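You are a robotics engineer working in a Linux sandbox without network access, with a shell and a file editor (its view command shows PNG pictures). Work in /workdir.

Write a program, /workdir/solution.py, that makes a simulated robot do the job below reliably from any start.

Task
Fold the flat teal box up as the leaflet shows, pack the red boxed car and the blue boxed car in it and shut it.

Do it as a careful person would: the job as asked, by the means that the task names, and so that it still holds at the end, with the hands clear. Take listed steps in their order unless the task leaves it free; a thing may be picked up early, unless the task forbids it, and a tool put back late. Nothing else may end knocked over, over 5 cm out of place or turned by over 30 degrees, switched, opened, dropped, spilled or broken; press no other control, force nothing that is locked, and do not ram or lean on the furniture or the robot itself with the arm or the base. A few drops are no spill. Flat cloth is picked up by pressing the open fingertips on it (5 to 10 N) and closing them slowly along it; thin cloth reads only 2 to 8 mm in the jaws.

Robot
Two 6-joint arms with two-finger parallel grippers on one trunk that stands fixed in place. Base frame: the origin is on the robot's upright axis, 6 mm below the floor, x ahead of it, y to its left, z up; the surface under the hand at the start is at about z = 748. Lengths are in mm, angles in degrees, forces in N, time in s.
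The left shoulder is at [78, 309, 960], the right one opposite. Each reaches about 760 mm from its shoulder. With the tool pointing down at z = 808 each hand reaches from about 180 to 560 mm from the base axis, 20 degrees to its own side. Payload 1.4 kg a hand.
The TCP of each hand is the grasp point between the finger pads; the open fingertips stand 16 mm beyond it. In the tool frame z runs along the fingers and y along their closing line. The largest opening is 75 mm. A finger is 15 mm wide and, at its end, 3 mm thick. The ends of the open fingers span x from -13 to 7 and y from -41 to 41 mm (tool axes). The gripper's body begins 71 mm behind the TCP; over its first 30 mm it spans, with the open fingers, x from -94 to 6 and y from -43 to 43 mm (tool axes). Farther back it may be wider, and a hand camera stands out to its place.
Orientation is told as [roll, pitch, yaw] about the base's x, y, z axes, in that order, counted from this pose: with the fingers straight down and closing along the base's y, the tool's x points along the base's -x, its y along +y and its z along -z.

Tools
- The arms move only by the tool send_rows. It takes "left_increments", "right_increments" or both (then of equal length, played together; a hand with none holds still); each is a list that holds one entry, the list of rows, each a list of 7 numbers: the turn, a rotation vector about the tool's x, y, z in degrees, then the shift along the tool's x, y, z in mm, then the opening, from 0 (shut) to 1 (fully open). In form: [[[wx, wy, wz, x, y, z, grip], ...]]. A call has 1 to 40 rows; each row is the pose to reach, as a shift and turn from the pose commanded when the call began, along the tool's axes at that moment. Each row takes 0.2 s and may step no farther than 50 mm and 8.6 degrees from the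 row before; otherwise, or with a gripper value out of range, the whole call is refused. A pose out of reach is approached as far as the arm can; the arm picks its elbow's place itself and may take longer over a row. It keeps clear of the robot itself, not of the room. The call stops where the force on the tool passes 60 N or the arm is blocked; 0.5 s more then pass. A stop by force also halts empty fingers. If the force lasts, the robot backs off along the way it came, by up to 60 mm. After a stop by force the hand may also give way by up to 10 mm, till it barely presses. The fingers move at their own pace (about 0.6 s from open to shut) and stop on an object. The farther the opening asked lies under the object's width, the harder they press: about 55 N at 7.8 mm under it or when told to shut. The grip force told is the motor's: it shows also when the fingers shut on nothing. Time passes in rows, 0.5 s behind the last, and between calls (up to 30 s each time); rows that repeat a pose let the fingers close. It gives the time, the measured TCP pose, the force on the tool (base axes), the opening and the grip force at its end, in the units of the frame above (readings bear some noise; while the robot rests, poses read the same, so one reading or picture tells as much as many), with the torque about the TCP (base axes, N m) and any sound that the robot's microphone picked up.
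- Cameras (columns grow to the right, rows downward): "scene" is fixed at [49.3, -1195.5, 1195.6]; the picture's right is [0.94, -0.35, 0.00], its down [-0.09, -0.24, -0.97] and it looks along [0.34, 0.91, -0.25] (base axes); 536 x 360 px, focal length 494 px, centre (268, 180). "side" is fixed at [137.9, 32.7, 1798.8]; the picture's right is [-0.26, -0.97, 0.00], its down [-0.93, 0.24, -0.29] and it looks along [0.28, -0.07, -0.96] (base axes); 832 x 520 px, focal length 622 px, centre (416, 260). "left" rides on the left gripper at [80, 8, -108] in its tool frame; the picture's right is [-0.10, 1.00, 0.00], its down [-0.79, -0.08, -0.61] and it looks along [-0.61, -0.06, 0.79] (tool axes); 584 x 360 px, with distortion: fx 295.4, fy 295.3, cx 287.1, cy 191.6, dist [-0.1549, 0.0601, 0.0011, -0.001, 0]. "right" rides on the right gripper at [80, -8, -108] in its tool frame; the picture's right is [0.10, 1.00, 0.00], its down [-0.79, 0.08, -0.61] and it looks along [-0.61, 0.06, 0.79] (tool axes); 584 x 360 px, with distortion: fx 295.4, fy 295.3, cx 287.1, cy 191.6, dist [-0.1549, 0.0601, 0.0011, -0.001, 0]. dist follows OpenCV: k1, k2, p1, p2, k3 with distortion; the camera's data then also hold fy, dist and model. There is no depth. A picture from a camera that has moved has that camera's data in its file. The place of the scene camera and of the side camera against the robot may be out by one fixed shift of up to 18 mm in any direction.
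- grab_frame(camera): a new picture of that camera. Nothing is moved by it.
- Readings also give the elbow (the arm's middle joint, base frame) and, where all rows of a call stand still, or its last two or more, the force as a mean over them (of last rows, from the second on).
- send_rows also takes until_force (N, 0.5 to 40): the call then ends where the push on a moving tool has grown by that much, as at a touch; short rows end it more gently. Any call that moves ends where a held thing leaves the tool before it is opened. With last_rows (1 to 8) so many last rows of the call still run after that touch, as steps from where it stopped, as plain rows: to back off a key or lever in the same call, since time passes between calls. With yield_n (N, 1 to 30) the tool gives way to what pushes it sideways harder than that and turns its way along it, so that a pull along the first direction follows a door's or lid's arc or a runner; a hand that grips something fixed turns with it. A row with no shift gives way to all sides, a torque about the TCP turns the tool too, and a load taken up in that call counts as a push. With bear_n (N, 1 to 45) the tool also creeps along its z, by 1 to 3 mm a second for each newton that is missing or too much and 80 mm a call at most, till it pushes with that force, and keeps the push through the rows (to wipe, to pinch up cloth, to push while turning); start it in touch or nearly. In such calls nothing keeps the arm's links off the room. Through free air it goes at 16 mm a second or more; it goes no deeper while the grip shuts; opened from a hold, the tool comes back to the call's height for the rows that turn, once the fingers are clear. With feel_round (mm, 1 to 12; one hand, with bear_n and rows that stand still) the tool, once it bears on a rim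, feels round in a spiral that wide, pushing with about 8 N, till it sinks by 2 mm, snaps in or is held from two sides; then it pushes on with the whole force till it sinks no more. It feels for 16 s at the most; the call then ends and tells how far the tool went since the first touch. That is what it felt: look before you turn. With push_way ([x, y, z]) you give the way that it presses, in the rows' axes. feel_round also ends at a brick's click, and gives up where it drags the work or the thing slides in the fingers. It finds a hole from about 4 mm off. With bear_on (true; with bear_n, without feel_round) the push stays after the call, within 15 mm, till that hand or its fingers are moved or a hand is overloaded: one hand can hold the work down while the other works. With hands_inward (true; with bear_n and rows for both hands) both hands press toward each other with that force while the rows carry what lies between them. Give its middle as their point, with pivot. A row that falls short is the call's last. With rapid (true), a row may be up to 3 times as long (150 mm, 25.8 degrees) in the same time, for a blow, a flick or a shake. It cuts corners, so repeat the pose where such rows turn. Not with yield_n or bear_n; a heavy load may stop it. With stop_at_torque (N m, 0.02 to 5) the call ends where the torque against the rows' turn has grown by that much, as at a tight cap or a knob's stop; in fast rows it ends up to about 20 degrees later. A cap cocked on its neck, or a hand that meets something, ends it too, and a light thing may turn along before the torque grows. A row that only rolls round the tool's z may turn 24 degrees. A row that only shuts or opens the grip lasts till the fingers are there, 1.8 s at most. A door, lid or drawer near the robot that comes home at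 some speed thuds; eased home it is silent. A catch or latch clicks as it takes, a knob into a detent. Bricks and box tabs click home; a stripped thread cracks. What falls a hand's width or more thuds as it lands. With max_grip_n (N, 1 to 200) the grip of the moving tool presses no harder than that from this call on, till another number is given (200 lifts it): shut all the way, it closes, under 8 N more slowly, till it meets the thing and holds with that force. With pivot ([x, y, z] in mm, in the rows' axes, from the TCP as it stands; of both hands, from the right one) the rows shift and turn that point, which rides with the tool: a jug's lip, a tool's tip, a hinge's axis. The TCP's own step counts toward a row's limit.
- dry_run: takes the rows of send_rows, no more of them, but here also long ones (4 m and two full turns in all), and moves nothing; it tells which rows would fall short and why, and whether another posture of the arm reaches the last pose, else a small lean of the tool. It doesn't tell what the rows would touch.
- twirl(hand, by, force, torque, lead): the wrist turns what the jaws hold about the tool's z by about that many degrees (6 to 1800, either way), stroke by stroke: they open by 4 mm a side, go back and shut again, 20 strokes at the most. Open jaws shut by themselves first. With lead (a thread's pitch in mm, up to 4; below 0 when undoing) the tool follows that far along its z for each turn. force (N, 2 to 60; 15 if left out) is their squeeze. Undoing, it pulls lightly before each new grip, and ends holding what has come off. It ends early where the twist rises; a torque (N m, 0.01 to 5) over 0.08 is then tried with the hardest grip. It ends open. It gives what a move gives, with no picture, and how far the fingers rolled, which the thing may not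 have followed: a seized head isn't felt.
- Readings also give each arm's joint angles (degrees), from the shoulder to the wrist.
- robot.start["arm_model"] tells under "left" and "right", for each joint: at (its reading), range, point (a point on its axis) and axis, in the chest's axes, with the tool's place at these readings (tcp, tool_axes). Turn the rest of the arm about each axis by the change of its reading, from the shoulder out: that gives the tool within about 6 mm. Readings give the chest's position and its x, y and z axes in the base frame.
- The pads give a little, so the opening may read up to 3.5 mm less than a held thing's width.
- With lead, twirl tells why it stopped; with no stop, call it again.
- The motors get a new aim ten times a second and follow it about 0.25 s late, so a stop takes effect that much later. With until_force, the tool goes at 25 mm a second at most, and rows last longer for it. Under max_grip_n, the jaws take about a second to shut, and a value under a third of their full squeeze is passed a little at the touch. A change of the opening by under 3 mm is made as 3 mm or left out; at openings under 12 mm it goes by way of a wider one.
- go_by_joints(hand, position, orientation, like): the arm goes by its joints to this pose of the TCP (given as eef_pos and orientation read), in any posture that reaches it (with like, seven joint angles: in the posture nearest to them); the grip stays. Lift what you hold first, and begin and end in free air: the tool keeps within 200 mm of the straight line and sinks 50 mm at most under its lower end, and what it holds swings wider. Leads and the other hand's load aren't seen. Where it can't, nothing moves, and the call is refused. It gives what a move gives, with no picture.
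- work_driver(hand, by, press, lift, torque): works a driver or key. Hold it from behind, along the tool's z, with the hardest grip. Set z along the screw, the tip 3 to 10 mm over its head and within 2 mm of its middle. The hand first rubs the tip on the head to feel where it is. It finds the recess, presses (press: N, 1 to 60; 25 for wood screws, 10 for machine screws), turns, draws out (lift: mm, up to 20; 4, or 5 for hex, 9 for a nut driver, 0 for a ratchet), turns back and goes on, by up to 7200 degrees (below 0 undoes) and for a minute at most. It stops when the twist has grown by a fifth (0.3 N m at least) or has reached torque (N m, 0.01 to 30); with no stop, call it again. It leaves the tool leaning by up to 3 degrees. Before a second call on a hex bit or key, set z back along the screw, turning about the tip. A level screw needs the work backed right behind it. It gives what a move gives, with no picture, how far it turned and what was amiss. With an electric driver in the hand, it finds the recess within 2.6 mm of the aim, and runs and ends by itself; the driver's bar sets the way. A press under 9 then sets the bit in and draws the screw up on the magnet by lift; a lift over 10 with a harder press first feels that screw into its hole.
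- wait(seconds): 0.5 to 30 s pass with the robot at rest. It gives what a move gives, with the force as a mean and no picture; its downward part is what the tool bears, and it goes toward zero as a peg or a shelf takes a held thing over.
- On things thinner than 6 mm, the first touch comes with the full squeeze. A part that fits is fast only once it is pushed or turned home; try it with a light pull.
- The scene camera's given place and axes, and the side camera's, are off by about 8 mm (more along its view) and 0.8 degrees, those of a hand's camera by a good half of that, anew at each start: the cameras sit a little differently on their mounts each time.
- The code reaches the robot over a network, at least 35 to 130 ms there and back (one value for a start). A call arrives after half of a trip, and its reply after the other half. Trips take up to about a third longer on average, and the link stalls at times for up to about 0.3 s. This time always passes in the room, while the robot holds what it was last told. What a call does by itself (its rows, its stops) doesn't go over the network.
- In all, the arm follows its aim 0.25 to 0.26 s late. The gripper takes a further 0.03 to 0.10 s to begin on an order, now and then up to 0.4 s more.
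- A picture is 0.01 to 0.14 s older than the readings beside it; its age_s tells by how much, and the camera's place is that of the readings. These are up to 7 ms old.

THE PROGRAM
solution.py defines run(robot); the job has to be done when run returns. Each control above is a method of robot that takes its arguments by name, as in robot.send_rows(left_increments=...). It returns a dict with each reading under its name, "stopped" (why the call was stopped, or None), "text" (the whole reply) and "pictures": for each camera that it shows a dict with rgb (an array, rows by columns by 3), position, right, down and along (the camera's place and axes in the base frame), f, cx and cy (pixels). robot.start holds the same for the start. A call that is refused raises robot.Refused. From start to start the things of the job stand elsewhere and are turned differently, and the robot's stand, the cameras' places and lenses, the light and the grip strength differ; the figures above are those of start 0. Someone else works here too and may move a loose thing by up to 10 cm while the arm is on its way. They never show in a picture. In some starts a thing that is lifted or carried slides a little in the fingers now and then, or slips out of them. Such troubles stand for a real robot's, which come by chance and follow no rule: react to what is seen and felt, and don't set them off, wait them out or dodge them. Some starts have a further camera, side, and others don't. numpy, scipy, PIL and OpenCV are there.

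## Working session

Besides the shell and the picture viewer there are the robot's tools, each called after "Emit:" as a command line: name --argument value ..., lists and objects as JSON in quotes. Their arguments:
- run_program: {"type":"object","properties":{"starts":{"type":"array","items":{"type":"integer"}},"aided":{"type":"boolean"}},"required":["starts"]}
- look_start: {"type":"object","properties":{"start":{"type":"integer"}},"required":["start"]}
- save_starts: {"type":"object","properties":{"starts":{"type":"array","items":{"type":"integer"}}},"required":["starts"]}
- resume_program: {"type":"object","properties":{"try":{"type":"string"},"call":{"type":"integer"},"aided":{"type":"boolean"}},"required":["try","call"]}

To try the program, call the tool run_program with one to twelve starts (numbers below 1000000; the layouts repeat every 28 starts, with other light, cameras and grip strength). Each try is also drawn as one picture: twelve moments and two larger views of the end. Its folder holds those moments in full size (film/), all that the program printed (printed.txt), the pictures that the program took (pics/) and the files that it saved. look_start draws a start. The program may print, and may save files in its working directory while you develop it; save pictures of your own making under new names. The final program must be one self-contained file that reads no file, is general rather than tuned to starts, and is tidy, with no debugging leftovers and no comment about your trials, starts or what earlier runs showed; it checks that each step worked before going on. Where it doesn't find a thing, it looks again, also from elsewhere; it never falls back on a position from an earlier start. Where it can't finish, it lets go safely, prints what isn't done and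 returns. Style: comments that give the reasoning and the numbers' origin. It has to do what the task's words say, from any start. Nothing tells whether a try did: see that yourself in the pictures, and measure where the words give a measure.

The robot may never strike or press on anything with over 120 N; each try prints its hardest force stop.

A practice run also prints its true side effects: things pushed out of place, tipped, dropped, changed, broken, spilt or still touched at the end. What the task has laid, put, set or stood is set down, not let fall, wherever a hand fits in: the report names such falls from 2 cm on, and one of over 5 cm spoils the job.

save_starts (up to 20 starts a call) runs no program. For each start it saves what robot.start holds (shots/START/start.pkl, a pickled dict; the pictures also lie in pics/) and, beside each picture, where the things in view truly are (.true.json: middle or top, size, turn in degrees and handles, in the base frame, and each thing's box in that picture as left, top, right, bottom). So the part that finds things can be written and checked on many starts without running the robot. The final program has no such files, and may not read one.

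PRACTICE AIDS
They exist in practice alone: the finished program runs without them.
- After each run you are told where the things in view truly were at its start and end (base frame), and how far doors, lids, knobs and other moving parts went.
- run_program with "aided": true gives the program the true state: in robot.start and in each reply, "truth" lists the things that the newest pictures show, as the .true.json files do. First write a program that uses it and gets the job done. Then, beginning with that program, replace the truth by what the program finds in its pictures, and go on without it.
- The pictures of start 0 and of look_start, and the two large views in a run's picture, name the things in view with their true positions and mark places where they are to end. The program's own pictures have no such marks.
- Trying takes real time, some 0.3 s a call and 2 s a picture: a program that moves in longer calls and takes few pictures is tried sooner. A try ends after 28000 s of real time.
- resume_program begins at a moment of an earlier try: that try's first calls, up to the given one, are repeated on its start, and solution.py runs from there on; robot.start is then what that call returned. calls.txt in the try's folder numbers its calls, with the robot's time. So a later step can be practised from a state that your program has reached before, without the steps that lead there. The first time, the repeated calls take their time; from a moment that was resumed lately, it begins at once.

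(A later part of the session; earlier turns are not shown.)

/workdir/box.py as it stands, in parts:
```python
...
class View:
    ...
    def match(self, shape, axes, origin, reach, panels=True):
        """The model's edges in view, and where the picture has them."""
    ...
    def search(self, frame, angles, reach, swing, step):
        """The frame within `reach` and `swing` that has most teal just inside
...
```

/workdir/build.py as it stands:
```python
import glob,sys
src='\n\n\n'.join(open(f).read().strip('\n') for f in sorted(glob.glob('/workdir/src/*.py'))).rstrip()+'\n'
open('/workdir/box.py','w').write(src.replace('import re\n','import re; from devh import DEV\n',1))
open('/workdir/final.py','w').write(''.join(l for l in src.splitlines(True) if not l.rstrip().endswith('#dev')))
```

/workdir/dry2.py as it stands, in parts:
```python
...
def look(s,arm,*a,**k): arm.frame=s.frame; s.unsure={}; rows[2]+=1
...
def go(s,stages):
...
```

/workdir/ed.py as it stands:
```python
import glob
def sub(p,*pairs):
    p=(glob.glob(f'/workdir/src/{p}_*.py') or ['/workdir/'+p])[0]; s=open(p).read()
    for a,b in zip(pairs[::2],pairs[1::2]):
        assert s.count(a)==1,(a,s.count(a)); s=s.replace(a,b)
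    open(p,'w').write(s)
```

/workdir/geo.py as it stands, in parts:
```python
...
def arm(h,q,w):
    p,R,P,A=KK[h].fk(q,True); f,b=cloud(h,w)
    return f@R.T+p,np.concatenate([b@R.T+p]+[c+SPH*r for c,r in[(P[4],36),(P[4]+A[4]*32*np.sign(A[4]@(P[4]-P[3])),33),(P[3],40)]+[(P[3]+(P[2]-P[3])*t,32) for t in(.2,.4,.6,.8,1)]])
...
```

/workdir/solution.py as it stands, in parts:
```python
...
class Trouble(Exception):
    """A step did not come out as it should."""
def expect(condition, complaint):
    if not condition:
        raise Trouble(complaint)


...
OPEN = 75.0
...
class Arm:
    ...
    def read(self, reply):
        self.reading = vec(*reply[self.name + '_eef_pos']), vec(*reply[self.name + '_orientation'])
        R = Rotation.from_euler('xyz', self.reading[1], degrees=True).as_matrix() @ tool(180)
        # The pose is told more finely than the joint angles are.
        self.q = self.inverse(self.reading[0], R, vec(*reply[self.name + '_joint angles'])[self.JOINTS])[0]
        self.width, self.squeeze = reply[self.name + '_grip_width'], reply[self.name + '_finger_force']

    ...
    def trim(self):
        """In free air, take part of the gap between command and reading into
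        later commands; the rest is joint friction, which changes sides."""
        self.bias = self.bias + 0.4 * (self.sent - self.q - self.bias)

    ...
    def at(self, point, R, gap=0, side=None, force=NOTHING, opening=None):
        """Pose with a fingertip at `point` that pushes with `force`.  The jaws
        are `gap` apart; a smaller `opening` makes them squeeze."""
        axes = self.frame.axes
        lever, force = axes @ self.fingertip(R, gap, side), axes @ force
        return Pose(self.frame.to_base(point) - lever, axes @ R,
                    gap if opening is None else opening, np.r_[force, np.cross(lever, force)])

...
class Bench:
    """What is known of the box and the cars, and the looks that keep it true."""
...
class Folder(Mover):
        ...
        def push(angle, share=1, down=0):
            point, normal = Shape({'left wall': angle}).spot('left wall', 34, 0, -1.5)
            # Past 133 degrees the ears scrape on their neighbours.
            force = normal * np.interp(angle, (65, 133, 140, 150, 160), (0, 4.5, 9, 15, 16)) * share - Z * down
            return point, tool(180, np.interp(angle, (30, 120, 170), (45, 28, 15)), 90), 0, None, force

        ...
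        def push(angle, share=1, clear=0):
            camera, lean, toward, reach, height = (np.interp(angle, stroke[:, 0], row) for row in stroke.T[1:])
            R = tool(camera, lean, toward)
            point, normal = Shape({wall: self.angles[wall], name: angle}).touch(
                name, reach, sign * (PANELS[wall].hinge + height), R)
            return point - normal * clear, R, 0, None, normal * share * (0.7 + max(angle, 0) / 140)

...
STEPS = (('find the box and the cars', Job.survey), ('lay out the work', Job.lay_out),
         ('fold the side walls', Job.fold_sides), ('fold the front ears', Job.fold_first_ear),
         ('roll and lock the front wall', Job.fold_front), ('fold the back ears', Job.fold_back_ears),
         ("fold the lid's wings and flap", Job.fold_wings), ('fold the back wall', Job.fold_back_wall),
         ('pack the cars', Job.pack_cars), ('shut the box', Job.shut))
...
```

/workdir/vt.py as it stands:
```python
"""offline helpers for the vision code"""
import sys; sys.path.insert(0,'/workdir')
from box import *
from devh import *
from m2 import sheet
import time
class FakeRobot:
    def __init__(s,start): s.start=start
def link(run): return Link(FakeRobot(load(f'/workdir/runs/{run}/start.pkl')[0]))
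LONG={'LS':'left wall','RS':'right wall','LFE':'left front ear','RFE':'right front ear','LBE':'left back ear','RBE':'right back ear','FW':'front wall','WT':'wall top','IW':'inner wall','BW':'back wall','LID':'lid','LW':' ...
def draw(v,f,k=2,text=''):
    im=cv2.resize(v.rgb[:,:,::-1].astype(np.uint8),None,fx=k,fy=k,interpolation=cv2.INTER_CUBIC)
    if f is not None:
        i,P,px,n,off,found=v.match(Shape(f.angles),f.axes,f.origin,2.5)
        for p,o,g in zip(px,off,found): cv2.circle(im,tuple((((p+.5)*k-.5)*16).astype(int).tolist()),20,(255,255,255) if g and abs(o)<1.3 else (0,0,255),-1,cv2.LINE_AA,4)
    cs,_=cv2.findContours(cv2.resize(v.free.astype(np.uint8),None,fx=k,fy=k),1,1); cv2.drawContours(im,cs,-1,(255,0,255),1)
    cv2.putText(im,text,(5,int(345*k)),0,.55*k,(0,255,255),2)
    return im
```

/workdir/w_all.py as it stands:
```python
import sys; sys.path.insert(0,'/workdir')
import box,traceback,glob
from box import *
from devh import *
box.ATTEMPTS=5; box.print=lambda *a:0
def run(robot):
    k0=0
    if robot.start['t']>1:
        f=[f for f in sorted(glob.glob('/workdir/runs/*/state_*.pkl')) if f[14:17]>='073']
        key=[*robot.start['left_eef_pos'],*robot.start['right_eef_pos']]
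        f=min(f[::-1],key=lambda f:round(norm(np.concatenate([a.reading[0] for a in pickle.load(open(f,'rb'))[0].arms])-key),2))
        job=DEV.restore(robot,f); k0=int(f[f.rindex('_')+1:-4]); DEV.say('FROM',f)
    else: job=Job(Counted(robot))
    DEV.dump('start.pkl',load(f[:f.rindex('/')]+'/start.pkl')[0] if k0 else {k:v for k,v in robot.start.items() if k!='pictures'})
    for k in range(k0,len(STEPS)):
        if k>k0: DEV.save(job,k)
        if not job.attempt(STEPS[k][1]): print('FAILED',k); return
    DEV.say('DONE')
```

View /workdir/v/a.png

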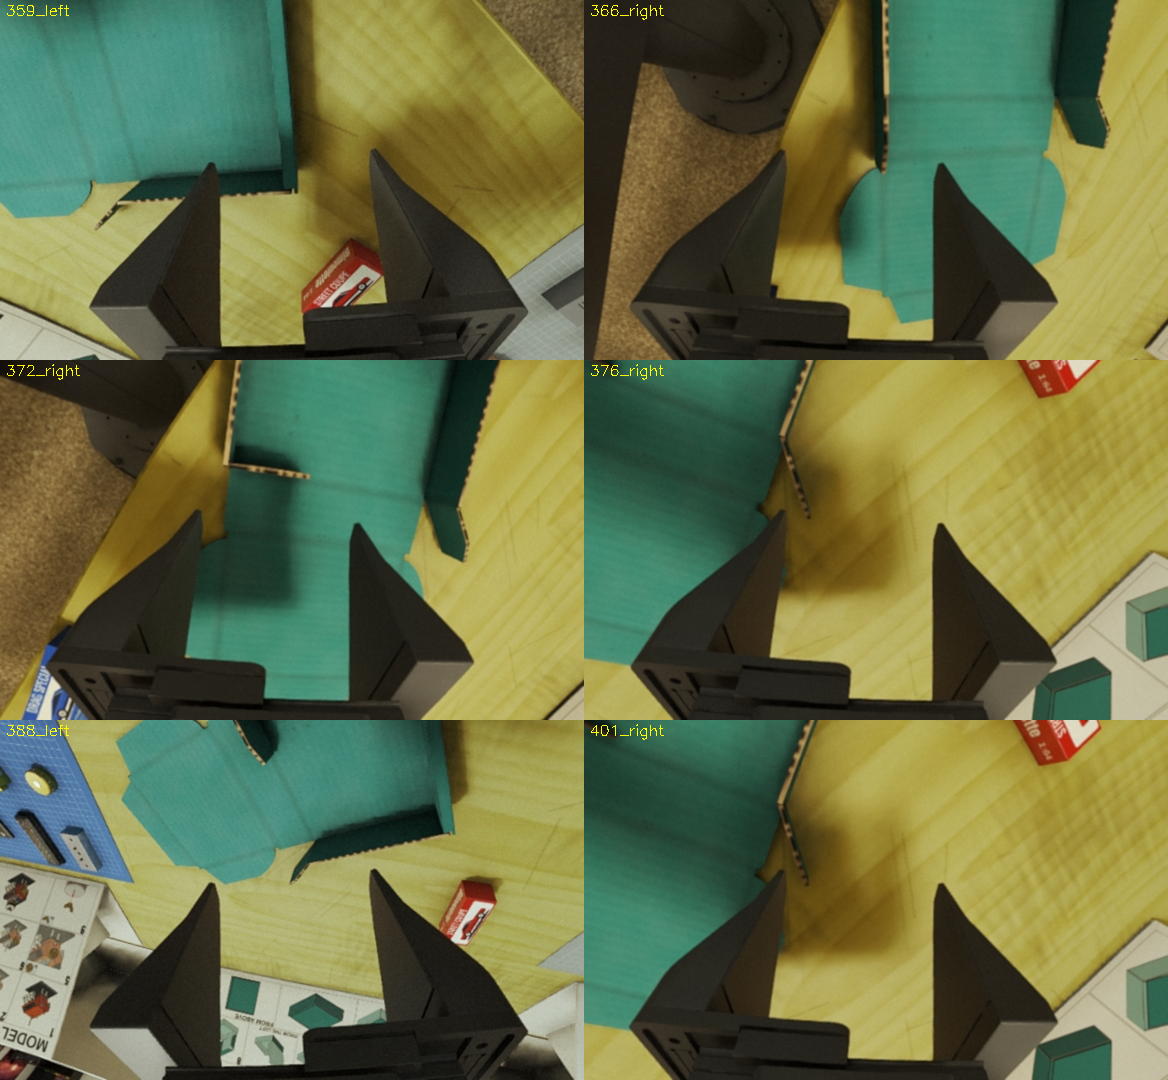

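```bash
cd /workdir && grep -n "DEV" src/g_bench.py | head -20; python - <<'E'
import glob,re
L=[]
for f in glob.glob('/workdir/runs/11[3-8]_*/dev.txt'):
    step=0
    for l in open(f):
        m=re.search(r'SAVED (\d)',l)
        if m: step=int(m[1])
        m=re.match(r'(\d+) \d+s (\w+) ([lr]) (\d\.\d+)/(\d+) (.*)',l)
        if m: L.append((int(m[5]),float(m[4]),step,f.split('/')[3],l.strip()[:150]))
print(len(L))
for x in sorted(L)[:25]: print(x)
print()
for x in sorted(L,key=lambda x:x[1])[:14]: print(x)
E
```

```text
60:            DEV.look(self, view, fit, 'survey')  #dev
68:        DEV.say('edge', self.edge)  #dev
71:        DEV.anchor(self)  #dev
97:        DEV.look(self, view, fit, 'look')  #dev
155:                DEV.car(self, views, colour)  #dev
1641
(43, 0.39, 5, '116_start372', '297 518s look r 0.39/43 [ -8.8 -11.3  -1.    1. ] WT90/86~3.0 IW90/95~3.0')
(47, 0.94, 5, '116_start344', '326 551s look r 0.94/47 [-6.5 -8.  -0.8  1. ] WT90/85~3.0 IW90/96~3.0')
(49, 0.68, 5, '116_start372', '321 556s look r 0.68/49 [-11.1 -12.7   0.    2. ] WT90/84~3.0 IW90/97~3.0')
(49, 0.79, 5, '113_start344', '309 551s look r 0.79/49 [-8.1 -9.3 -1.9  0.1] WT90/85~3.0 IW90/95~3.0')
(54, 1.0, 5, '118_start354', '270 479s look r 1.00/54 [ 0.4 -2.8 -1.8  1. ] WT90/86~3.0 IW90/95~3.0')
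(56, 0.97, 5, '118_start361', '265 465s look r 0.97/56 [-7.4 -4.  -1.9 -0. ] WT90/85~3.0 IW90/96~3.0')
(59, 0.73, 5, '113_start347', '260 494s look r 0.73/59 [ 0.1 -2.2 -1.9  0.7] WT90/84~3.0 IW90/97~3.0')
(61, 0.76, 5, '113_start337', '272 489s look r 0.76/61 [-1.7 -2.9 -0.   0.4] WT90/84~3.0 IW90/97~3.0')
(63, 0.72, 5, '118_start387', '264 490s look r 0.72/63 [ -5.6 -11.2  -0.6   1.5] WT90/85~3.0 IW90/96~3.0')
(64, 0.74, 5, '116_start342', '303 536s look r 0.74/64 [ -8.5 -12.1  -1.    1.1] WT90/84~3.0 IW90/96~3.0')
(65, 0.98, 5, '116_start375', '296 533s look r 0.98/65 [ 0.3 -2.3 -0.9 -0.1] WT90/85~3.0 IW90/96~3.0')
(66, 0.92, 5, '113_start326', '261 466s look r 0.92/66 [-0.  -2.9 -2.9  1.2] WT90/84~3.0 IW90/97~3.0')
(66, 0.97, 5, '116_start346', '330 593s look r 0.97/66 [-1.3 -0.6 -0.9 -0.2] WT90/84~3.0 IW90/96~3.0')
(69, 0.9, 5, '113_start338', '344 557s look r 0.90/69 [-0.6  6.2 -1.8 -0.3] WT90/86~3.0 IW90/95~3.0')
(69, 0.95, 5, '118_start350', '368 612s look r 0.95/69 [-1.5 -2.  -0.9 -0.2] WT90/85~3.0 IW90/96~3.0')
(72, 0.9, 5, '118_start358', '310 515s look r 0.90/72 [-1.1 -0.  -2.  -0.2] WT90/85~3.0 IW90/95~3.0')
(72, 1.0, 5, '118_start346', '324 584s look r 1.00/72 [-1.1 -1.4 -1.   0.8] WT90/85~3.0 IW90/96~3.0')
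(74, 0.94, 5, '113_start351', '260 484s look r 0.94/74 [ 2.8 -0.6 -1.   0.4] WT90/85~3.0 IW90/95~3.0')
(79, 0.9, 5, '116_start348', '297 504s look r 0.90/79 [ 0.7 -0.9 -1.  -0.2] WT90/85~3.0 IW90/96~3.0')
(79, 0.95, 5, '116_start343', '267 470s look r 0.95/79 [-1.9 -2.1  0.2  0. ] WT90/86~3.0 IW90/95~3.0')
(80, 0.98, 3, '118_start356', '164 293s look l 0.98/80 [-2.8  1.8 -0.3 -0.2]')
(80, 0.99, 5, '118_start352', '240 438s look r 0.99/80 [ 0.7  0.9 -1.  -0.5] WT90/85~3.0 IW90/95~3.0')
(81, 0.85, 8, '118_start360', '438 799s look l 0.85/81 [ 1.3 -0.2  0.1 -0.2] BW?36/38~3.0')
(82, 1.0, 2, '113_start340', '172 279s look r 1.00/82 [-1.2  1.  -0.6  0.5]')
(83, 0.66, 8, '116_start387', '457 855s look l 0.66/83 [ 0.7  0.5  0.4 -0.1] BW?36/38~2.9')

(43, 0.39, 5, '116_start372', '297 518s look r 0.39/43 [ -8.8 -11.3  -1.    1. ] WT90/86~3.0 IW90/95~3.0')
(154, 0.58, 4, '116_start387', '207 368s look r 0.58/154 [ 0.8 -0.5 -0.4  0.6]')
(216, 0.58, 1, '118_start353', '141 210s look r 0.58/216 [-0.9 -2.   0.1 -0.5]')
(203, 0.59, 1, '118_start356', '121 203s look r 0.59/203 [-1.4 -0.3  0.  -0.5]')
(158, 0.59, 4, '118_start387', '190 348s look r 0.59/158 [ 0.3 -1.9 -0.3  0.4]')
(180, 0.59, 1, '113_start359', '94 179s look r 0.59/180 [ 2.3 -0.4 -0.6  0.2]')
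(213, 0.59, 2, '116_start346', '185 313s look r 0.59/213 [-1.  -0.9  0.1 -0. ] LS?25/25~1.5')
(209, 0.6, 2, '116_start349', '148 227s look r 0.60/209 [-2.3  0.4 -0.2 -0.4]')
(170, 0.6, 4, '118_start353', '200 333s look r 0.60/170 [-2.4 -1.9 -0.3 -0.3]')
(222, 0.6, 1, '116_start346', '114 215s look r 0.60/222 [ 0.6 -2.1  0.1 -0.3]')
(223, 0.61, 2, '118_start346', '170 278s look r 0.61/223 [-0.7 -1.8  0.2 -0.1]')
(218, 0.61, 2, '118_start346', '204 352s look r 0.61/218 [-0.8 -1.2  0.2 -0. ]')
(154, 0.61, 4, '118_start360', '233 390s look r 0.61/154 [-0.4 -2.2 -0.   0.2]')
(158, 0.61, 4, '113_start337', '198 352s look r 0.61/158 [-2.8 -1.7 -0.4 -0. ]')
```

```bash
cd /workdir && python rl.py 116_387:207 118_353:141 118_356:121 116_346:185
```

```text
(no output)
```

View /workdir/v/rl.png

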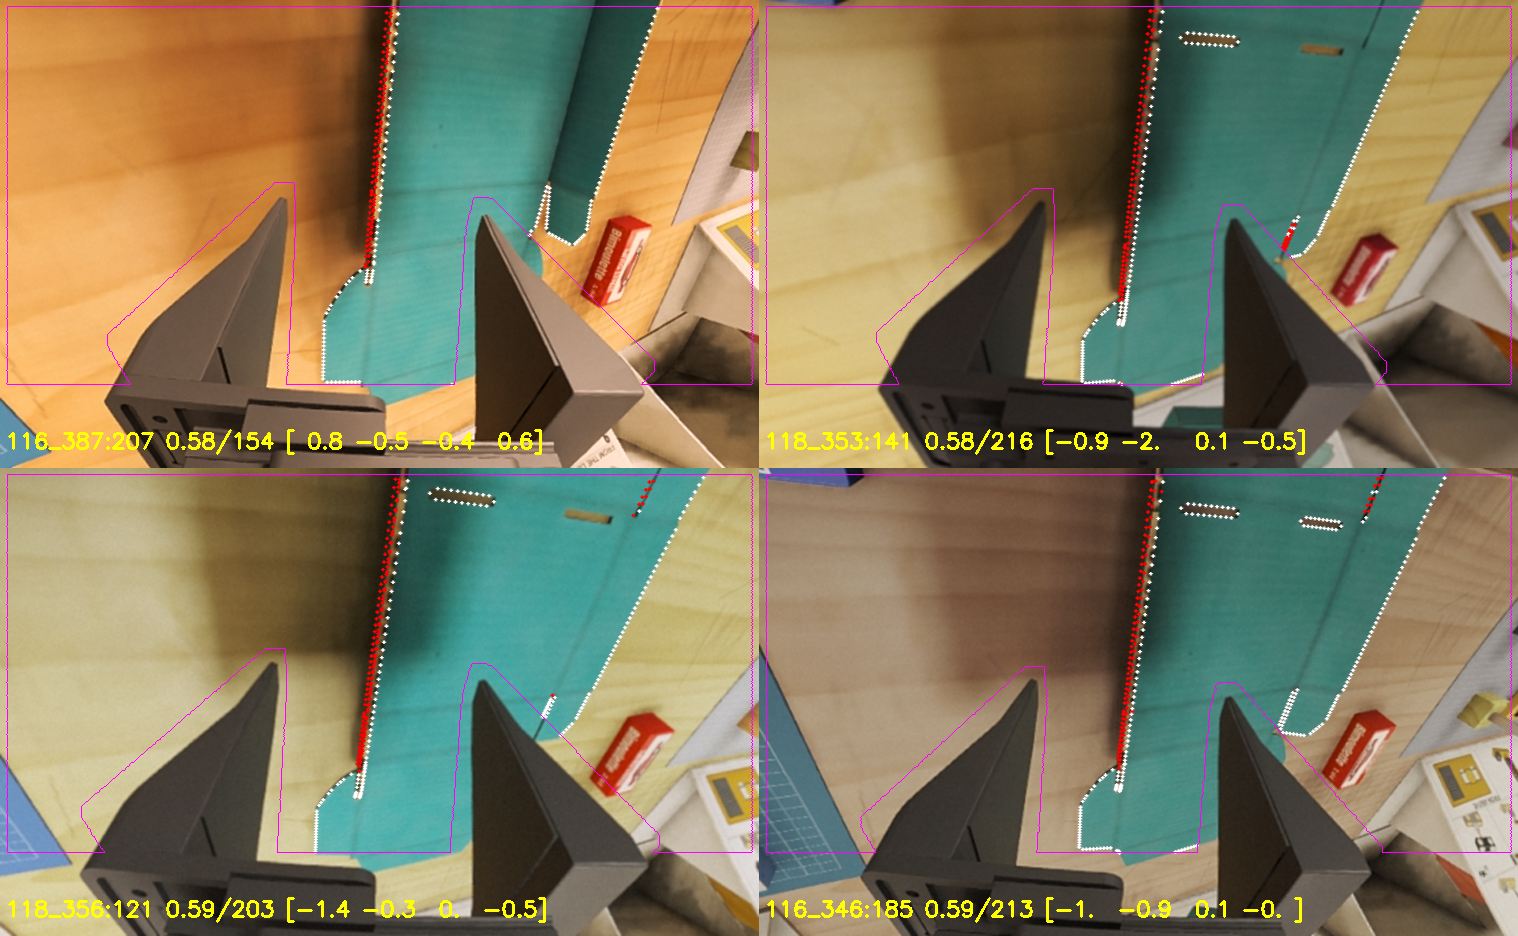

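```bash
cd /workdir && for r in 118_start354 118_start387 116_start372 116_start344; do echo $r; awk '/SAVED 3/{p=1} /SAVED 6/{p=0} p' runs/$r/dev.txt | grep " look " | cut -c1-120; done; grep -n "def hover" -A12 src/g_bench.py; cat dry2.py | head -60
```

```text
118_start354
177 306s look r 0.99/309 [-2.5  2.  -0.1  0.8] LFE?-37/-35~1.5
180 309s look l 0.99/124 [-1.3 -1.3 -1.1  0.7]
190 331s look r 0.96/328 [-1.5  0.5  0.2  0.8] RFE?76/76~0.7
193 337s look r 0.93/149 [-2.6 -3.4 -1.   0.6]
196 340s look r 0.95/159 [-3.  -2.4 -1.4  0.6]
204 356s look l 0.92/199 [-1.8 -0.6 -2.1  0.4]
210 370s look l 0.94/188 [-0.2 -0.9 -0.5 -0.3] LFE?75/76~0.8
213 374s look l 0.97/229 [-1.7  0.4 -0.9 -0.1]
254 448s look l 0.89/110 [-2.3 -2.4 -1.7  0.6] WT90/86~3.0
261 461s look r 0.95/205 [-0.2 -2.  -0.8  0.4] WT90/86~3.0 IW90/95~3.0
267 475s look r 0.95/129 [ 0.9 -1.9 -0.5  0.5] WT90/86~3.0 IW90/95~3.0 RBE?90/90~0.8
270 479s look r 1.00/54 [ 0.4 -2.8 -1.8  1. ] WT90/86~3.0 IW90/95~3.0
276 494s look r 0.89/175 [ 1.3 -1.9 -0.9 -0.3] WT90/86~3.0 IW90/95~3.0 LBE?90/91~0.6
118_start387
171 313s look r 1.00/324 [ 1.9  3.  -0.5  0.4] LFE?-28/-26~1.7
174 317s look l 0.96/129 [-0.3  1.5 -0.1  0.1]
184 339s look r 0.80/266 [1.8 2.2 0.2 0.4] RFE?77/77~0.8
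187 345s look r 1.00/162 [ 0.6 -1.2 -0.2  0.2]
190 348s look r 0.59/158 [ 0.3 -1.9 -0.3  0.4]
198 365s look l 0.88/193 [-3.2  1.2 -1.6  0.2]
204 378s look l 0.98/185 [-2.   0.6 -0.7  0.5] LFE?76/77~0.7
207 382s look l 0.90/190 [-3.8  2.6 -0.4  0.7]
248 458s look l 0.94/102 [-3.3 -0.4 -0.8 -0.2] WT90/85~3.0 IW90/94~3.0
255 472s look r 0.99/217 [-1.3  1.3 -1.1  0.5] WT90/85~3.0 IW90/96~3.0
261 486s look r 0.97/175 [ 0.8  1.2 -0.9  0.6] WT90/85~3.0 IW90/96~3.0 RBE?90/91~0.6
264 490s look r 0.72/63 [ -5.6 -11.2  -0.6   1.5] WT90/85~3.0 IW90/96~3.0
270 505s look r 0.95/175 [-0.   0.7 -0.3 -0.5] WT90/85~3.0 IW90/96~3.0 LBE?35/36~0.8
276 518s look r 0.95/183 [-0.5  1.2 -0.1 -0.4] WT90/85~3.0 IW90/96~3.0 LBE?90/91~0.6
116_start372
204 343s look r 0.95/309 [0.6 4.1 0.5 0.3] LFE?-39/-38~1.5
207 347s look l 0.98/129 [-2.4  0.1 -0.1 -0.1]
217 369s look r 0.86/287 [0.6 3.3 0.7 0.2] RFE?77/77~0.7
220 375s look r 0.97/155 [-0.2 -0.4  0.1 -0.4]
223 378s look r 0.99/152 [-0.2 -0.  -0.  -0.5]
231 395s look l 0.83/177 [-3.7 -4.2 -2.6 -0.4]
237 408s look l 0.92/178 [-1.9 -3.3 -0.7 -0. ] LFE?72/72~0.7
240 412s look l 0.90/209 [-3.  -2.8 -1.5  0.3]
281 486s look l 0.73/96 [-2.4 -5.5 -0.8  0.2]
288 500s look r 0.98/217 [-1.1  0.7 -0.7 -0.3] WT90/86~3.0 IW90/95~3.0
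294 514s look r 0.95/163 [-0.5  0.1 -0.3 -0.2] WT90/86~3.0 IW90/95~3.0 RBE?90/91~0.6
297 518s look r 0.39/43 [ -8.8 -11.3  -1.    1. ] WT90/86~3.0 IW90/95~3.0
297 518s TROUBLE the box does not look as it should fold_back_ears:1942 fold_ear:1604 hover:1102 look:1064  
309 535s look l 0.93/208 [-1.6 -0.9  0.9 -0.3] WT90/84~3.0 IW90/95~3.0 LBE?-37/-37~1.2 RBE?88/91~1.6
312 541s look l 0.77/112 [-1.6 -5.3 -0.6 -0.4] WT90/84~3.0 IW90/95~3.0
318 551s look r 0.95/176 [-1.7 -0.6  0.  -0.1] WT90/84~3.0 IW90/97~3.0
321 556s look r 0.68/49 [-11.1 -12.7   0.    2. ] WT90/84~3.0 IW90/97~3.0
327 570s look r 0.97/188 [ 0.8  1.   0.2 -0.8] WT90/84~3.0 IW90/97~3.0 LBE?88/88~0.6
116_start344
233 380s look r 0.97/280 [-1.5  3.3  0.2  0.1] LFE?-33/-32~1.6
236 384s look l 0.97/143 [-2.  -1.3 -0.2 -0.3]
246 406s look r 0.96/309 [-0.7  2.1  0.3 -0.1] RFE?77/77~0.7
249 411s look r 0.99/152 [-1.1 -0.8 -0.1 -0.7]
252 414s look r 0.99/148 [-1.3 -0.9 -0.3 -0.6]
260 431s look l 0.85/194 [-4.  -3.4 -2.5  0.2]
266 444s look l 0.97/195 [-1.2 -3.1 -0.4 -0.4] LFE?74/75~0.7
269 447s look l 0.93/218 [-1.9 -1.2 -0.8 -0.1]
310 519s look l 0.89/107 [-3.8 -5.5 -0.9  0.3] WT90/85~3.0
317 533s look r 0.96/207 [-1.3 -0.7 -1.3 -0. ] WT90/85~3.0 IW90/96~3.0
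323 546s look r 0.96/150 [ 0.2  0.1 -0.9  0.1] WT90/85~3.0 IW90/96~3.0 RBE?90/91~0.6
326 551s look r 0.94/47 [-6.5 -8.  -0.8  1. ] WT90/85~3.0 IW90/96~3.0
332 565s look r 0.96/200 [ 0.9  0.2 -0.3 -0. ] WT90/85~3.0 IW90/96~3.0 LBE?90/90~0.5
131:    def hover(self, arm, point, R, gap=OPEN):
132-        """Go to a point above the work, look, and set the jaws."""
133-        arm.frame = self.frame
134-        self.link.travel({arm: arm.at(point, R, OPEN)}, rest=2, grip=200)
135-        arm.trim()
136-        view = self.look(arm)
137-        expect(not self.place or self.is_at(self.place, 2.5), 'the box has left its place')
138-        arm.go(arm.at(point, R, OPEN), arm.at(point, R, gap))
139-        return view
140-
141-    # The cars
142-
143-    def arm_for(self, colour):
"""offline run of the job on perfect arms: reach, shelf, table, hand-hand, hand-box and hand-room clearance"""
import sys,os,pickle,traceback; sys.path.insert(0,'/workdir'); os.makedirs('/tmp/dry',exist_ok=True); os.chdir('/tmp/dry')
import geo,lay,box
from box import *
from devh import *
from scipy.spatial import cKDTree
DEV.dry=True; DEV.car=lambda *a:0; DEV.peek=lambda *a:0; rep={}; MIN={}; rows=[0,0,0]
def boxgap(job,P):
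    sh=Shape(job.angles); Q=job.frame.from_base(P); best=(99,'')
    for (n,p),R,t in zip(PANELS.items(),sh.R,sh.t):
        if 'slot' in n or 'tab' in n or (p.corners@R.T+t)[:,2].max()<8: continue
        best=min(best,((((Q-t)@R)@p.normals.T-p.limits).max(1).min(),n))
    return best
def thinggap(P):
    best=(99,'')
    for t in OTHERS:
        if 'size' not in t or 'centre' not in t: continue
        d=abs(Frame(vec(*t['centre']),t['yaw']).from_base(P))-vec(*t['size'])/2
        if 'leaflet' in t['name']: Q=Frame(vec(*t['centre']),t['yaw']+90).from_base(P); d[:,1]=np.maximum(d[:,1],(-96.5-Q[:,0])*cos(27)+(Q[:,2]+132)*sin(27))
        best=min(best,((np.linalg.norm(np.maximum(d,0),axis=1)+np.minimum(d.max(1),0)).min(),t['name']))
    return best
def play(l,commands,rest=0,grip=None,loaded=False):
    st=[f for f in traceback.extract_stack() if f.filename.endswith('box.py')]; ln=' '.join(f'{f.name}:{f.lineno}' for f in st if f.name not in('go','move','travel','jaws')); trav=any(f.name=='travel' for f in st)
    N=len(next(iter(commands.values()))); rows[0]+=N+rest; rows[1]+=1
    for k in range(N):
        for a,c in commands.items(): a.sent=c[k][0]; a.q=TRUE.get(c[k][0].tobytes(),c[k][0]); a.width=max(c[k][1],HELD.get(a,0))
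        if k%2 and k<N-1: continue
        C={a:geo.arm(a.name,a.q,a.width) for a in l.arms}; S={a:np.concatenate(geo.arm(a.name,a.sent,a.width)) for a in l.arms}; M={a:np.concatenate(C[a]) for a in C}
        hh=min(cKDTree(M[l.arms[0]]).query(M[l.arms[1]])[0].min(),cKDTree(S[l.arms[0]]).query(S[l.arms[1]])[0].min()+5); z=JOB.frame.origin[2]
        for a in commands:
            d=min(geo.slab(X[a]+[0,0,dz]) for X in(M,S) for dz in((731-z,751-z) if ALL else (0,))); tb=C[a][1][:,2].min()-z; m=a.margin(a.sent)
            rm=(geo.room(M[a],z),'') if ALL and not any(w in ln for w in('lay_out','pack')) else thinggap(M[a]); bx=boxgap(JOB,M[a] if trav else C[a][1]) if 'carry:' not in ln else (99,'')
            V_={'joint':m-4,'shelf':d-10,'hands':hh-25,'table':tb-10,'room '+rm[1]:rm[0]-8,'box '+bx[1]:bx[0]-8}; bad=min(V_.values())
            for n,v in V_.items():
                if v<MIN.get(n,(99,))[0] and 'park' not in ln: MIN[n]=(round(v),ln.split()[-1]+a.name[0])
            if bad<rep.get((ln,a.name),(0,))[0]: rep[ln,a.name]=(bad,f'{ln} {a.name[0]} {k}/{N} tip{JOB.frame.from_base(a.pose()[0]+16*a.pose()[1][:,2]).round()} '+(f'q{a.sent.round()} ' if m<4 else '')+' '.join(f'{n}{v:.0f}' for n,v in V_.items() if v<0))
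TRUE={}; HELD={}; jf=Arm.joints_for
def joints_for(s,pose,q=None): q,c=jf(s,pose,q); TRUE[c.tobytes()]=q; return q,c
Arm.joints_for=joints_for; Link.play=play; Arm.trim=lambda s:0; Link.wait=lambda s,t:0; Link.picture=lambda s,a:rows.__setitem__(2,rows[2]+1); box.expect=lambda c,m:0; box.View=lambda *a:0
def look(s,arm,*a,**k): arm.frame=s.frame; s.unsure={}; rows[2]+=1
Arm.feel_shut=lambda s,w,f:s.jaws(35); Arm.within_reach=lambda s,p:p; Job.check_shut=lambda s:0
Bench.look=look; Mover.slip=lambda *a:NOTHING; box.find_car=lambda views,colour,near,r:JOB.cars[colour]._replace(score=1) if r!=35 else Car(near,atan(*JOB.arm_for(colour).aim.R[1::-1,0]),86,1.*(near[2]<JOB.frame.origin[2]+30))
cc=Mover.carry_car
def carry_car(s,arm,*a): HELD[arm]=36; cc(s,arm,*a); HELD.clear()
Mover.carry_car=carry_car
class R: pass
def go(s,stages):
    global JOB,OTHERS
    R.start=pickle.load(open(f'/workdir/shots/{s}/start.pkl','rb')); JOB=j=Job(R); j.frame,cars,OTHERS=lay.things(s); rep.clear(); j.edge=int(os.environ.get('EDGE',0)); j.frame=Frame(j.frame.origin-Z*1.5,j.frame.yaw)
    j.cars={c:Car(j.on_table(*t['centre'][:2]).origin,t['yaw'],86,1) for c,t in zip(('red','blue'),cars)}; j.park(*j.arms)
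    try:
        base=list(OTHERS)
        for name,f in stages:
            OTHERS[:]=base+[dict(name=c+' car',centre=k.place+Z*14,size=[92,39,30],yaw=k.yaw) for c,k in j.cars.items() if name[:4] in('fold','roll')]
            f(j)
    except Trouble as e: print(s,'TROUBLE',e,[f'{f.name}:{f.lineno}' for f in traceback.extract_tb(e.__traceback__)][1:4])
    for v in rep.values(): print(s,v[1])
if __name__=='__main__':
    ALL=len(sys.argv)<2
    if ALL: go(6,STEPS[1:]); print('rows,calls,pictures',rows,'time',rows[0]*.2+rows[1]*.6)
```

```bash
cd /workdir && python - <<'E'
from ed import sub
sub('g',"""        arm.trim()
        view = self.look(arm)
        expect(not self.place""","""        arm.trim()
        try:
            view = self.look(arm)
        except Trouble:                     # a wall may be seen edge-on, or too little of the outline
            arm.go(arm.at(point * (0.8, 0.6, 1) + Z * 25, R, OPEN), rest=2)
            view = self.look(arm)
        expect(not self.place""")
sub('i',"""            point, R = push(min(self.angles[name], 70), 0, 9)[:2]
""","""            # From beside the open left back ear, the camera would look past the box.
            point, R = push(70 if name == 'left back ear' else min(self.angles[name], 70), 0, 9)[:2]
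""")
E
python build.py; python dry2.py 2>&1 | grep -i "ear\|TROUBLE\|rows" | cut -c1-200; cp w_all.py solution.py
```

```text
rows,calls,pictures [2163, 302, 51] time 613.8
```

```bash
cd /workdir && cat > dry3.py <<'E'
import dry2,traceback
from dry2 import *
flip=[0]
def look2(s,arm):
    if traceback.extract_stack()[-2].name=='hover':
        flip[0]^=1
        if flip[0]: raise Trouble('x')
    return dry2.look(s,arm)
dry2.ALL=True
go(6,STEPS[1:]); a=set(dry2.rep); print('-----')
Bench.look=look2
go(6,STEPS[1:])
E
python dry3.py | awk '/-----/{p=1} p' | grep hover | cut -c1-220
cat > w_fb.py <<'E'
exec(open('/workdir/w_all.py').read())
_look=Bench.look; flip=[0]
def look2(s,arm):
    if traceback.extract_stack()[-2].name=='hover' and FORCE:
        flip[0]^=1
        if flip[0]: raise Trouble('x')
    return _look(s,arm)
Bench.look=look2
_run=run
def run(robot):
    global FORCE
    c=[t for t in robot.start['truth'] if t['name']=='flat teal box'][0]['centre']
    FORCE=c[0]<345
    _run(robot)
E
cp w_fb.py solution.py
```

```text
(no output)
```

Emit:
run_program --starts '[400,372,408,411]' --aided true

```text
start 400: the program ran to its end; ended at 979 s after 565 calls; force stops 0; side effects: none; picture: runs/120_start400/film.png
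truly, at the start (base frame, mm): flat teal box middle [438.0, 54.0, 739.0], turned -74.0 degrees; boxed car middle [377.0, 239.0, 753.0], turned 134.0 degrees; flat teal box inside top [440.0, 55.0, 741.0], turned -74.0 degrees; boxed car middle [518.0, -223.0, 753.0], turned -34.0 degrees; flat teal box right front ear middle [376.0, -66.0, 739.0], turned to -0.0 degrees (shut 90.0, open 0.0); flat teal box inner wall middle [304.0, 15.0, 739.0], turned to 0.0 degrees (shut 90.0, open 0.0); flat teal box wall top middle [327.0, 22.0, 739.0], turned to -0.0 degrees (shut 90.0, open 0.0); flat teal box front wall middle [351.0, 29.0, 739.0], turned to -0.0 degrees (shut 90.0, open 0.0); flat teal box left front ear middle [322.0, 123.0, 739.0], turned to -0.0 degrees (shut 90.0, open 0.0); flat teal box right side middle [465.0, -40.0, 739.0], turned to 0.0 degrees (shut 90.0, open 0.0); flat teal box left side middle [411.0, 148.0, 739.0], turned to 0.0 degrees (shut 90.0, open 0.0); flat teal box left back ear middle [498.0, 173.0, 739.0], turned to 0.0 degrees (shut 90.0, open 0.0); flat teal box right back ear middle [552.0, -15.0, 739.0], turned to 0.0 degrees (shut 90.0, open 0.0); crank pulley middle [364.0, -321.0, 747.0], turned -95.0 degrees; flat teal box back wall middle [526.0, 79.0, 739.0], turned to -0.0 degrees (shut 90.0, open 0.0); intake manifold middle [473.0, -330.0, 750.0], turned -95.0 degrees
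truly, at the end (base frame, mm): flat teal box middle [337.0, 39.0, 739.0], turned -158.0 degrees; flat teal box inside top [337.0, 38.0, 741.0], turned -158.0 degrees; boxed car middle [311.0, 18.0, 756.0], turned 113.0 degrees; crank pulley middle [364.0, -321.0, 747.0], turned -95.0 degrees; flat teal box wall top middle [311.0, 100.0, 782.0], turned to 89.7 degrees (shut 90.0, open 0.0); flat teal box left front ear middle [357.0, 119.0, 761.0], turned to 89.5 degrees (shut 90.0, open 0.0); carburetor middle [352.0, -401.0, 750.0], turned -95.0 degrees; flat teal box front wall middle [310.0, 104.0, 761.0], turned to 89.3 degrees (shut 90.0, open 0.0); flat teal box inner wall middle [313.0, 97.0, 761.0], turned to 89.3 degrees (shut 90.0, open 0.0); flat teal box lid flap middle [315.0, 93.0, 759.0], turned to 84.0 degrees (shut 90.0, open 0.0); battery cover middle [375.0, 440.0, 750.0], turned -95.0 degrees; intake manifold middle [473.0, -330.0, 750.0], turned -95.0 degrees; flat teal box right back ear middle [314.0, -41.0, 761.0], turned to 89.4 degrees (shut 90.0, open 0.0); flat teal box left side middle [407.0, 69.0, 761.0], turned to 89.7 degrees (shut 90.0, open 0.0); flat teal box left lid wing middle [405.0, 62.0, 763.0], turned to 92.1 degrees (shut 90.0, open 0.0); flat teal box lid middle [339.0, 33.0, 779.0], turned to 95.5 degrees (shut 90.0, open 0.0)
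truly, parts that move: flat teal box right front ear turns from 90 (shut) to 0 (open) degrees: -0 at the start, -3.1 to 148 on the way, 89.5 at the end; flat teal box inner wall turns from 90 (shut) to 0 (open) degrees: 0 at the start, 0 to 119.5 on the way, 89.3 at the end; flat teal box wall top turns from 90 (shut) to 0 (open) degrees: -0 at the start, -0 to 91.3 on the way, 89.7 at the end; flat teal box front wall turns from 90 (shut) to 0 (open) degrees: -0 at the start, -0 to 90.7 on the way, 89.3 at the end; flat teal box left front ear turns from 90 (shut) to 0 (open) degrees: -0 at the start, -76.4 to 124.2 on the way, 89.5 at the end; flat teal box right side turns from 90 (shut) to 0 (open) degrees: 0 at the start, 0 to 135.9 on the way, 89.7 at the end; flat teal box left side turns from 90 (shut) to 0 (open) degrees: 0 at the start, 0 to 160.2 on the way, 89.7 at the end; flat teal box left back ear turns from 90 (shut) to 0 (open) degrees: 0 at the start, -76.3 to 172 on the way, 89.4 at the end

start 372: the program ran to its end; ended at 956 s after 552 calls; force stops 0; side effects: none; picture: runs/120_start372/film.png
truly, at the start (base frame, mm): flat teal box middle [438.0, 54.0, 739.0], turned -74.0 degrees; boxed car middle [377.0, 239.0, 753.0], turned 134.0 degrees; flat teal box inside top [440.0, 55.0, 741.0], turned -74.0 degrees; boxed car middle [518.0, -223.0, 753.0], turned -34.0 degrees; carburetor middle [352.0, -401.0, 750.0], turned -95.0 degrees; flat teal box left front ear middle [322.0, 123.0, 739.0], turned to -0.0 degrees (shut 90.0, open 0.0); finned valve cover middle [462.0, -410.0, 747.0], turned -95.0 degrees; flat teal box left side middle [411.0, 148.0, 739.0], turned to 0.0 degrees (shut 90.0, open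 0.0); flat teal box wall top middle [327.0, 22.0, 739.0], turned to -0.0 degrees (shut 90.0, open 0.0); flat teal box front wall middle [351.0, 29.0, 739.0], turned to -0.0 degrees (shut 90.0, open 0.0); flat teal box inner wall middle [304.0, 15.0, 739.0], turned to 0.0 degrees (shut 90.0, open 0.0); crank pulley middle [364.0, -321.0, 747.0], turned -95.0 degrees; intake manifold middle [473.0, -330.0, 750.0], turned -95.0 degrees; model engine leaflet middle [630.0, -553.0, 870.0], turned -95.0 degrees; flat teal box left back ear middle [498.0, 173.0, 739.0], turned to 0.0 degrees (shut 90.0, open 0.0); flat teal box right front ear middle [376.0, -66.0, 739.0], turned to -0.0 degrees (shut 90.0, open 0.0)
truly, at the end (base frame, mm): flat teal box middle [336.0, 37.0, 739.0], turned -157.0 degrees; boxed car middle [364.0, 43.0, 756.0], turned 114.0 degrees; flat teal box inside top [337.0, 36.0, 741.0], turned -157.0 degrees; boxed car middle [312.0, 21.0, 756.0], turned 113.0 degrees; crank pulley middle [364.0, -321.0, 747.0], turned -95.0 degrees; flat teal box wall top middle [310.0, 98.0, 782.0], turned to 92.0 degrees (shut 90.0, open 0.0); flat teal box left front ear middle [356.0, 117.0, 761.0], turned to 89.5 degrees (shut 90.0, open 0.0); carburetor middle [352.0, -401.0, 750.0], turned -95.0 degrees; flat teal box front wall middle [309.0, 101.0, 761.0], turned to 89.3 degrees (shut 90.0, open 0.0); flat teal box inner wall middle [311.0, 95.0, 761.0], turned to 87.1 degrees (shut 90.0, open 0.0); flat teal box lid flap middle [313.0, 90.0, 759.0], turned to 84.0 degrees (shut 90.0, open 0.0); battery cover middle [375.0, 440.0, 750.0], turned -95.0 degrees; intake manifold middle [473.0, -330.0, 750.0], turned -95.0 degrees; flat teal box right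 front ear middle [264.0, 79.0, 761.0], turned to 89.5 degrees (shut 90.0, open 0.0); flat teal box right back ear middle [314.0, -44.0, 761.0], turned to 89.3 degrees (shut 90.0, open 0.0); flat teal box left side middle [406.0, 67.0, 761.0], turned to 89.7 degrees (shut 90.0, open 0.0)
truly, parts that move: flat teal box left front ear turns from 90 (shut) to 0 (open) degrees: -0 at the start, -76 to 139.5 on the way, 89.5 at the end; flat teal box left side turns from 90 (shut) to 0 (open) degrees: 0 at the start, 0 to 160.1 on the way, 89.7 at the end; flat teal box wall top turns from 90 (shut) to 0 (open) degrees: -0 at the start, -0 to 96.6 on the way, 92 at the end; flat teal box front wall turns from 90 (shut) to 0 (open) degrees: -0 at the start, -0 to 90.7 on the way, 89.3 at the end; flat teal box inner wall turns from 90 (shut) to 0 (open) degrees: 0 at the start, 0 to 119.7 on the way, 87.1 at the end; flat teal box left back ear turns from 90 (shut) to 0 (open) degrees: 0 at the start, -76 to 172 on the way, 89.3 at the end; flat teal box right front ear turns from 90 (shut) to 0 (open) degrees: -0 at the start, -0.1 to 146.8 on the way, 89.5 at the end; flat teal box back wall turns from 90 (shut) to 0 (open) degrees: -0 at the start, -2.1 to 90.6 on the way, 87.3 at the end

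start 408: the program ran to its end; ended at 1250 s after 677 calls; force stops 0; side effects: none; picture: runs/120_start408/film.png
truly, at the start (base frame, mm): flat teal box middle [316.0, -48.0, 736.0], turned -104.0 degrees; boxed car middle [474.0, 129.0, 747.0], turned -169.0 degrees; flat teal box inside top [318.0, -48.0, 737.0], turned -104.0 degrees; boxed car middle [332.0, -304.0, 747.0], turned 126.0 degrees; square mast middle [415.0, 353.0, 821.0], turned -94.0 degrees; start tree base middle [421.0, 523.0, 755.0], turned -94.0 degrees; knurled top nut middle [273.0, 477.0, 746.0], turned 176.0 degrees; block battery middle [278.0, 402.0, 745.0], turned -94.0 degrees; white lamp pod middle [275.0, 568.0, 746.0], turned -94.0 degrees; flat teal box right back ear middle [380.0, -164.0, 736.0], turned to 0.0 degrees (shut 90.0, open 0.0); flat teal box right side middle [293.0, -143.0, 736.0], turned to 0.0 degrees (shut 90.0, open 0.0); battery cover middle [273.0, 322.0, 747.0], turned -94.0 degrees; flat teal box right lid wing middle [469.0, -176.0, 736.0], turned to 0.0 degrees (shut 90.0, open 0.0); flat teal box back wall middle [404.0, -69.0, 736.0], turned to -0.0 degrees (shut 90.0, open 0.0); start tree leaflet middle [620.0, 510.0, 867.0], turned -94.0 degrees; flat teal box right front ear middle [203.0, -121.0, 736.0], turned to -0.0 degrees (shut 90.0, open 0.0)
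truly, at the end (base frame, mm): flat teal box middle [334.0, 40.0, 736.0], turned -157.0 degrees; boxed car middle [362.0, 47.0, 750.0], turned 113.0 degrees; flat teal box inside top [334.0, 38.0, 737.0], turned -157.0 degrees; boxed car middle [288.0, -27.0, 791.0], turned -67.0 degrees; flat teal box lid flap middle [417.0, -157.0, 841.0], turned to 66.6 degrees (shut 90.0, open 0.0); square mast middle [415.0, 353.0, 821.0], turned -94.0 degrees; flat teal box right lid wing middle [327.0, -131.0, 806.0], turned to 89.1 degrees (shut 90.0, open 0.0); battery cover middle [273.0, 322.0, 747.0], turned -94.0 degrees; flat teal box lid middle [396.0, -108.0, 791.0], turned to -1.1 degrees (shut 90.0, open 0.0); flat teal box wall top middle [308.0, 101.0, 779.0], turned to 86.5 degrees (shut 90.0, open 0.0); flat teal box left front ear middle [354.0, 120.0, 758.0], turned to 89.5 degrees (shut 90.0, open 0.0); block battery middle [278.0, 402.0, 745.0], turned -94.0 degrees; flat teal box front wall middle [307.0, 104.0, 758.0], turned to 89.3 degrees (shut 90.0, open 0.0); flat teal box inner wall middle [309.0, 97.0, 758.0], turned to 92.6 degrees (shut 90.0, open 0.0); flat teal box right front ear middle [262.0, 81.0, 758.0], turned to 89.5 degrees (shut 90.0, open 0.0); crank pulley middle [273.0, -439.0, 743.0], turned -94.0 degrees
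truly, parts that move: flat teal box right back ear turns from 90 (shut) to 0 (open) degrees: 0 at the start, -0.6 to 172 on the way, 88.6 at the end; flat teal box right side turns from 90 (shut) to 0 (open) degrees: 0 at the start, 0 to 129.9 on the way, 89.2 at the end; flat teal box right lid wing turns from 90 (shut) to 0 (open) degrees: 0 at the start, 0 to 168.3 on the way, 89.1 at the end; flat teal box back wall turns from 90 (shut) to 0 (open) degrees: -0 at the start, -1.5 to 89.8 on the way, 31.8 at the end; flat teal box right front ear turns from 90 (shut) to 0 (open) degrees: -0 at the start, -0 to 146.7 on the way, 89.5 at the end; flat teal box left front ear turns from 90 (shut) to 0 (open) degrees: -0 at the start, -71.6 to 124.6 on the way, 89.5 at the end; flat teal box left side turns from 90 (shut) to 0 (open) degrees: 0 at the start, 0 to 158.7 on the way, 89.2 at the end; flat teal box left back ear turns from 90 (shut) to 0 (open) degrees: 0 at the start, -71.6 to 172 on the way, 90.1 at the end
FAILED 8

start 411: the program ran to its end; ended at 1330 s after 656 calls; force stops 0; side effects: none; picture: runs/120_start411/film.png
truly, at the start (base frame, mm): flat teal box middle [308.0, 77.0, 742.0], turned -86.0 degrees; boxed car middle [414.0, 380.0, 756.0], turned 46.0 degrees; flat teal box inside top [310.0, 78.0, 744.0], turned -86.0 degrees; boxed car middle [313.0, -111.0, 756.0], turned 173.0 degrees; flat teal box right side middle [315.0, -21.0, 742.0], turned to 0.0 degrees (shut 90.0, open 0.0); flat teal box right front ear middle [223.0, -27.0, 742.0], turned to -0.0 degrees (shut 90.0, open 0.0); flat teal box front wall middle [218.0, 71.0, 742.0], turned to -0.0 degrees (shut 90.0, open 0.0); flat teal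 box right back ear middle [405.0, -14.0, 742.0], turned to 0.0 degrees (shut 90.0, open 0.0); flat teal box wall top middle [193.0, 69.0, 742.0], turned to -0.0 degrees (shut 90.0, open 0.0); flat teal box inner wall middle [169.0, 68.0, 742.0], turned to -0.0 degrees (shut 90.0, open 0.0); square mast middle [347.0, 528.0, 823.0], turned -85.0 degrees; flat teal box back wall middle [399.0, 84.0, 742.0], turned to -0.0 degrees (shut 90.0, open 0.0); flat teal box left back ear middle [392.0, 181.0, 742.0], turned to 0.0 degrees (shut 90.0, open 0.0); flat teal box left side middle [302.0, 175.0, 742.0], turned to 0.0 degrees (shut 90.0, open 0.0); battery cover middle [212.0, 475.0, 753.0], turned -85.0 degrees; flat teal box right lid wing middle [493.0, 2.0, 742.0], turned to 0.0 degrees (shut 90.0, open 0.0)
truly, at the end (base frame, mm): flat teal box middle [337.0, 36.0, 742.0], turned -155.0 degrees; boxed car middle [367.0, 46.0, 759.0], turned -64.0 degrees; flat teal box inside top [338.0, 34.0, 744.0], turned -155.0 degrees; boxed car middle [321.0, 1.0, 778.0], turned -66.0 degrees; flat teal box lid flap middle [423.0, -147.0, 862.0], turned to 67.2 degrees (shut 90.0, open 0.0); flat teal box right lid wing middle [335.0, -128.0, 821.0], turned to 92.0 degrees (shut 90.0, open 0.0); crank pulley middle [333.0, -277.0, 749.0], turned -85.0 degrees; carburetor middle [335.0, -357.0, 753.0], turned -85.0 degrees; flat teal box lid middle [403.0, -104.0, 807.0], turned to 0.1 degrees (shut 90.0, open 0.0); intake manifold middle [442.0, -267.0, 753.0], turned -85.0 degrees; flat teal box wall top middle [309.0, 96.0, 785.0], turned to 91.1 degrees (shut 90.0, open 0.0); flat teal box left front ear middle [354.0, 117.0, 764.0], turned to 89.5 degrees (shut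 90.0, open 0.0); finned valve cover middle [445.0, -347.0, 750.0], turned -85.0 degrees; flat teal box front wall middle [308.0, 99.0, 764.0], turned to 89.3 degrees (shut 90.0, open 0.0); flat teal box inner wall middle [311.0, 92.0, 764.0], turned to 87.9 degrees (shut 90.0, open 0.0); flat teal box right front ear middle [264.0, 74.0, 764.0], turned to 89.5 degrees (shut 90.0, open 0.0)
truly, parts that move: flat teal box right side turns from 90 (shut) to 0 (open) degrees: 0 at the start, 0 to 138.7 on the way, 89.7 at the end; flat teal box right front ear turns from 90 (shut) to 0 (open) degrees: -0 at the start, -8.2 to 147 on the way, 89.5 at the end; flat teal box front wall turns from 90 (shut) to 0 (open) degrees: -0 at the start, -0 to 90.8 on the way, 89.3 at the end; flat teal box right back ear turns from 90 (shut) to 0 (open) degrees: 0 at the start, -8.1 to 172 on the way, 84.9 at the end; flat teal box wall top turns from 90 (shut) to 0 (open) degrees: -0 at the start, -0 to 98.6 on the way, 91.1 at the end; flat teal box inner wall turns from 90 (shut) to 0 (open) degrees: -0 at the start, -0 to 121 on the way, 87.9 at the end; flat teal box back wall turns from 90 (shut) to 0 (open) degrees: -0 at the start, -1.2 to 90.6 on the way, 36.8 at the end; flat teal box left back ear turns from 90 (shut) to 0 (open) degrees: 0 at the start, -49.7 to 172 on the way, 90.7 at the end
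FAILED 8
```

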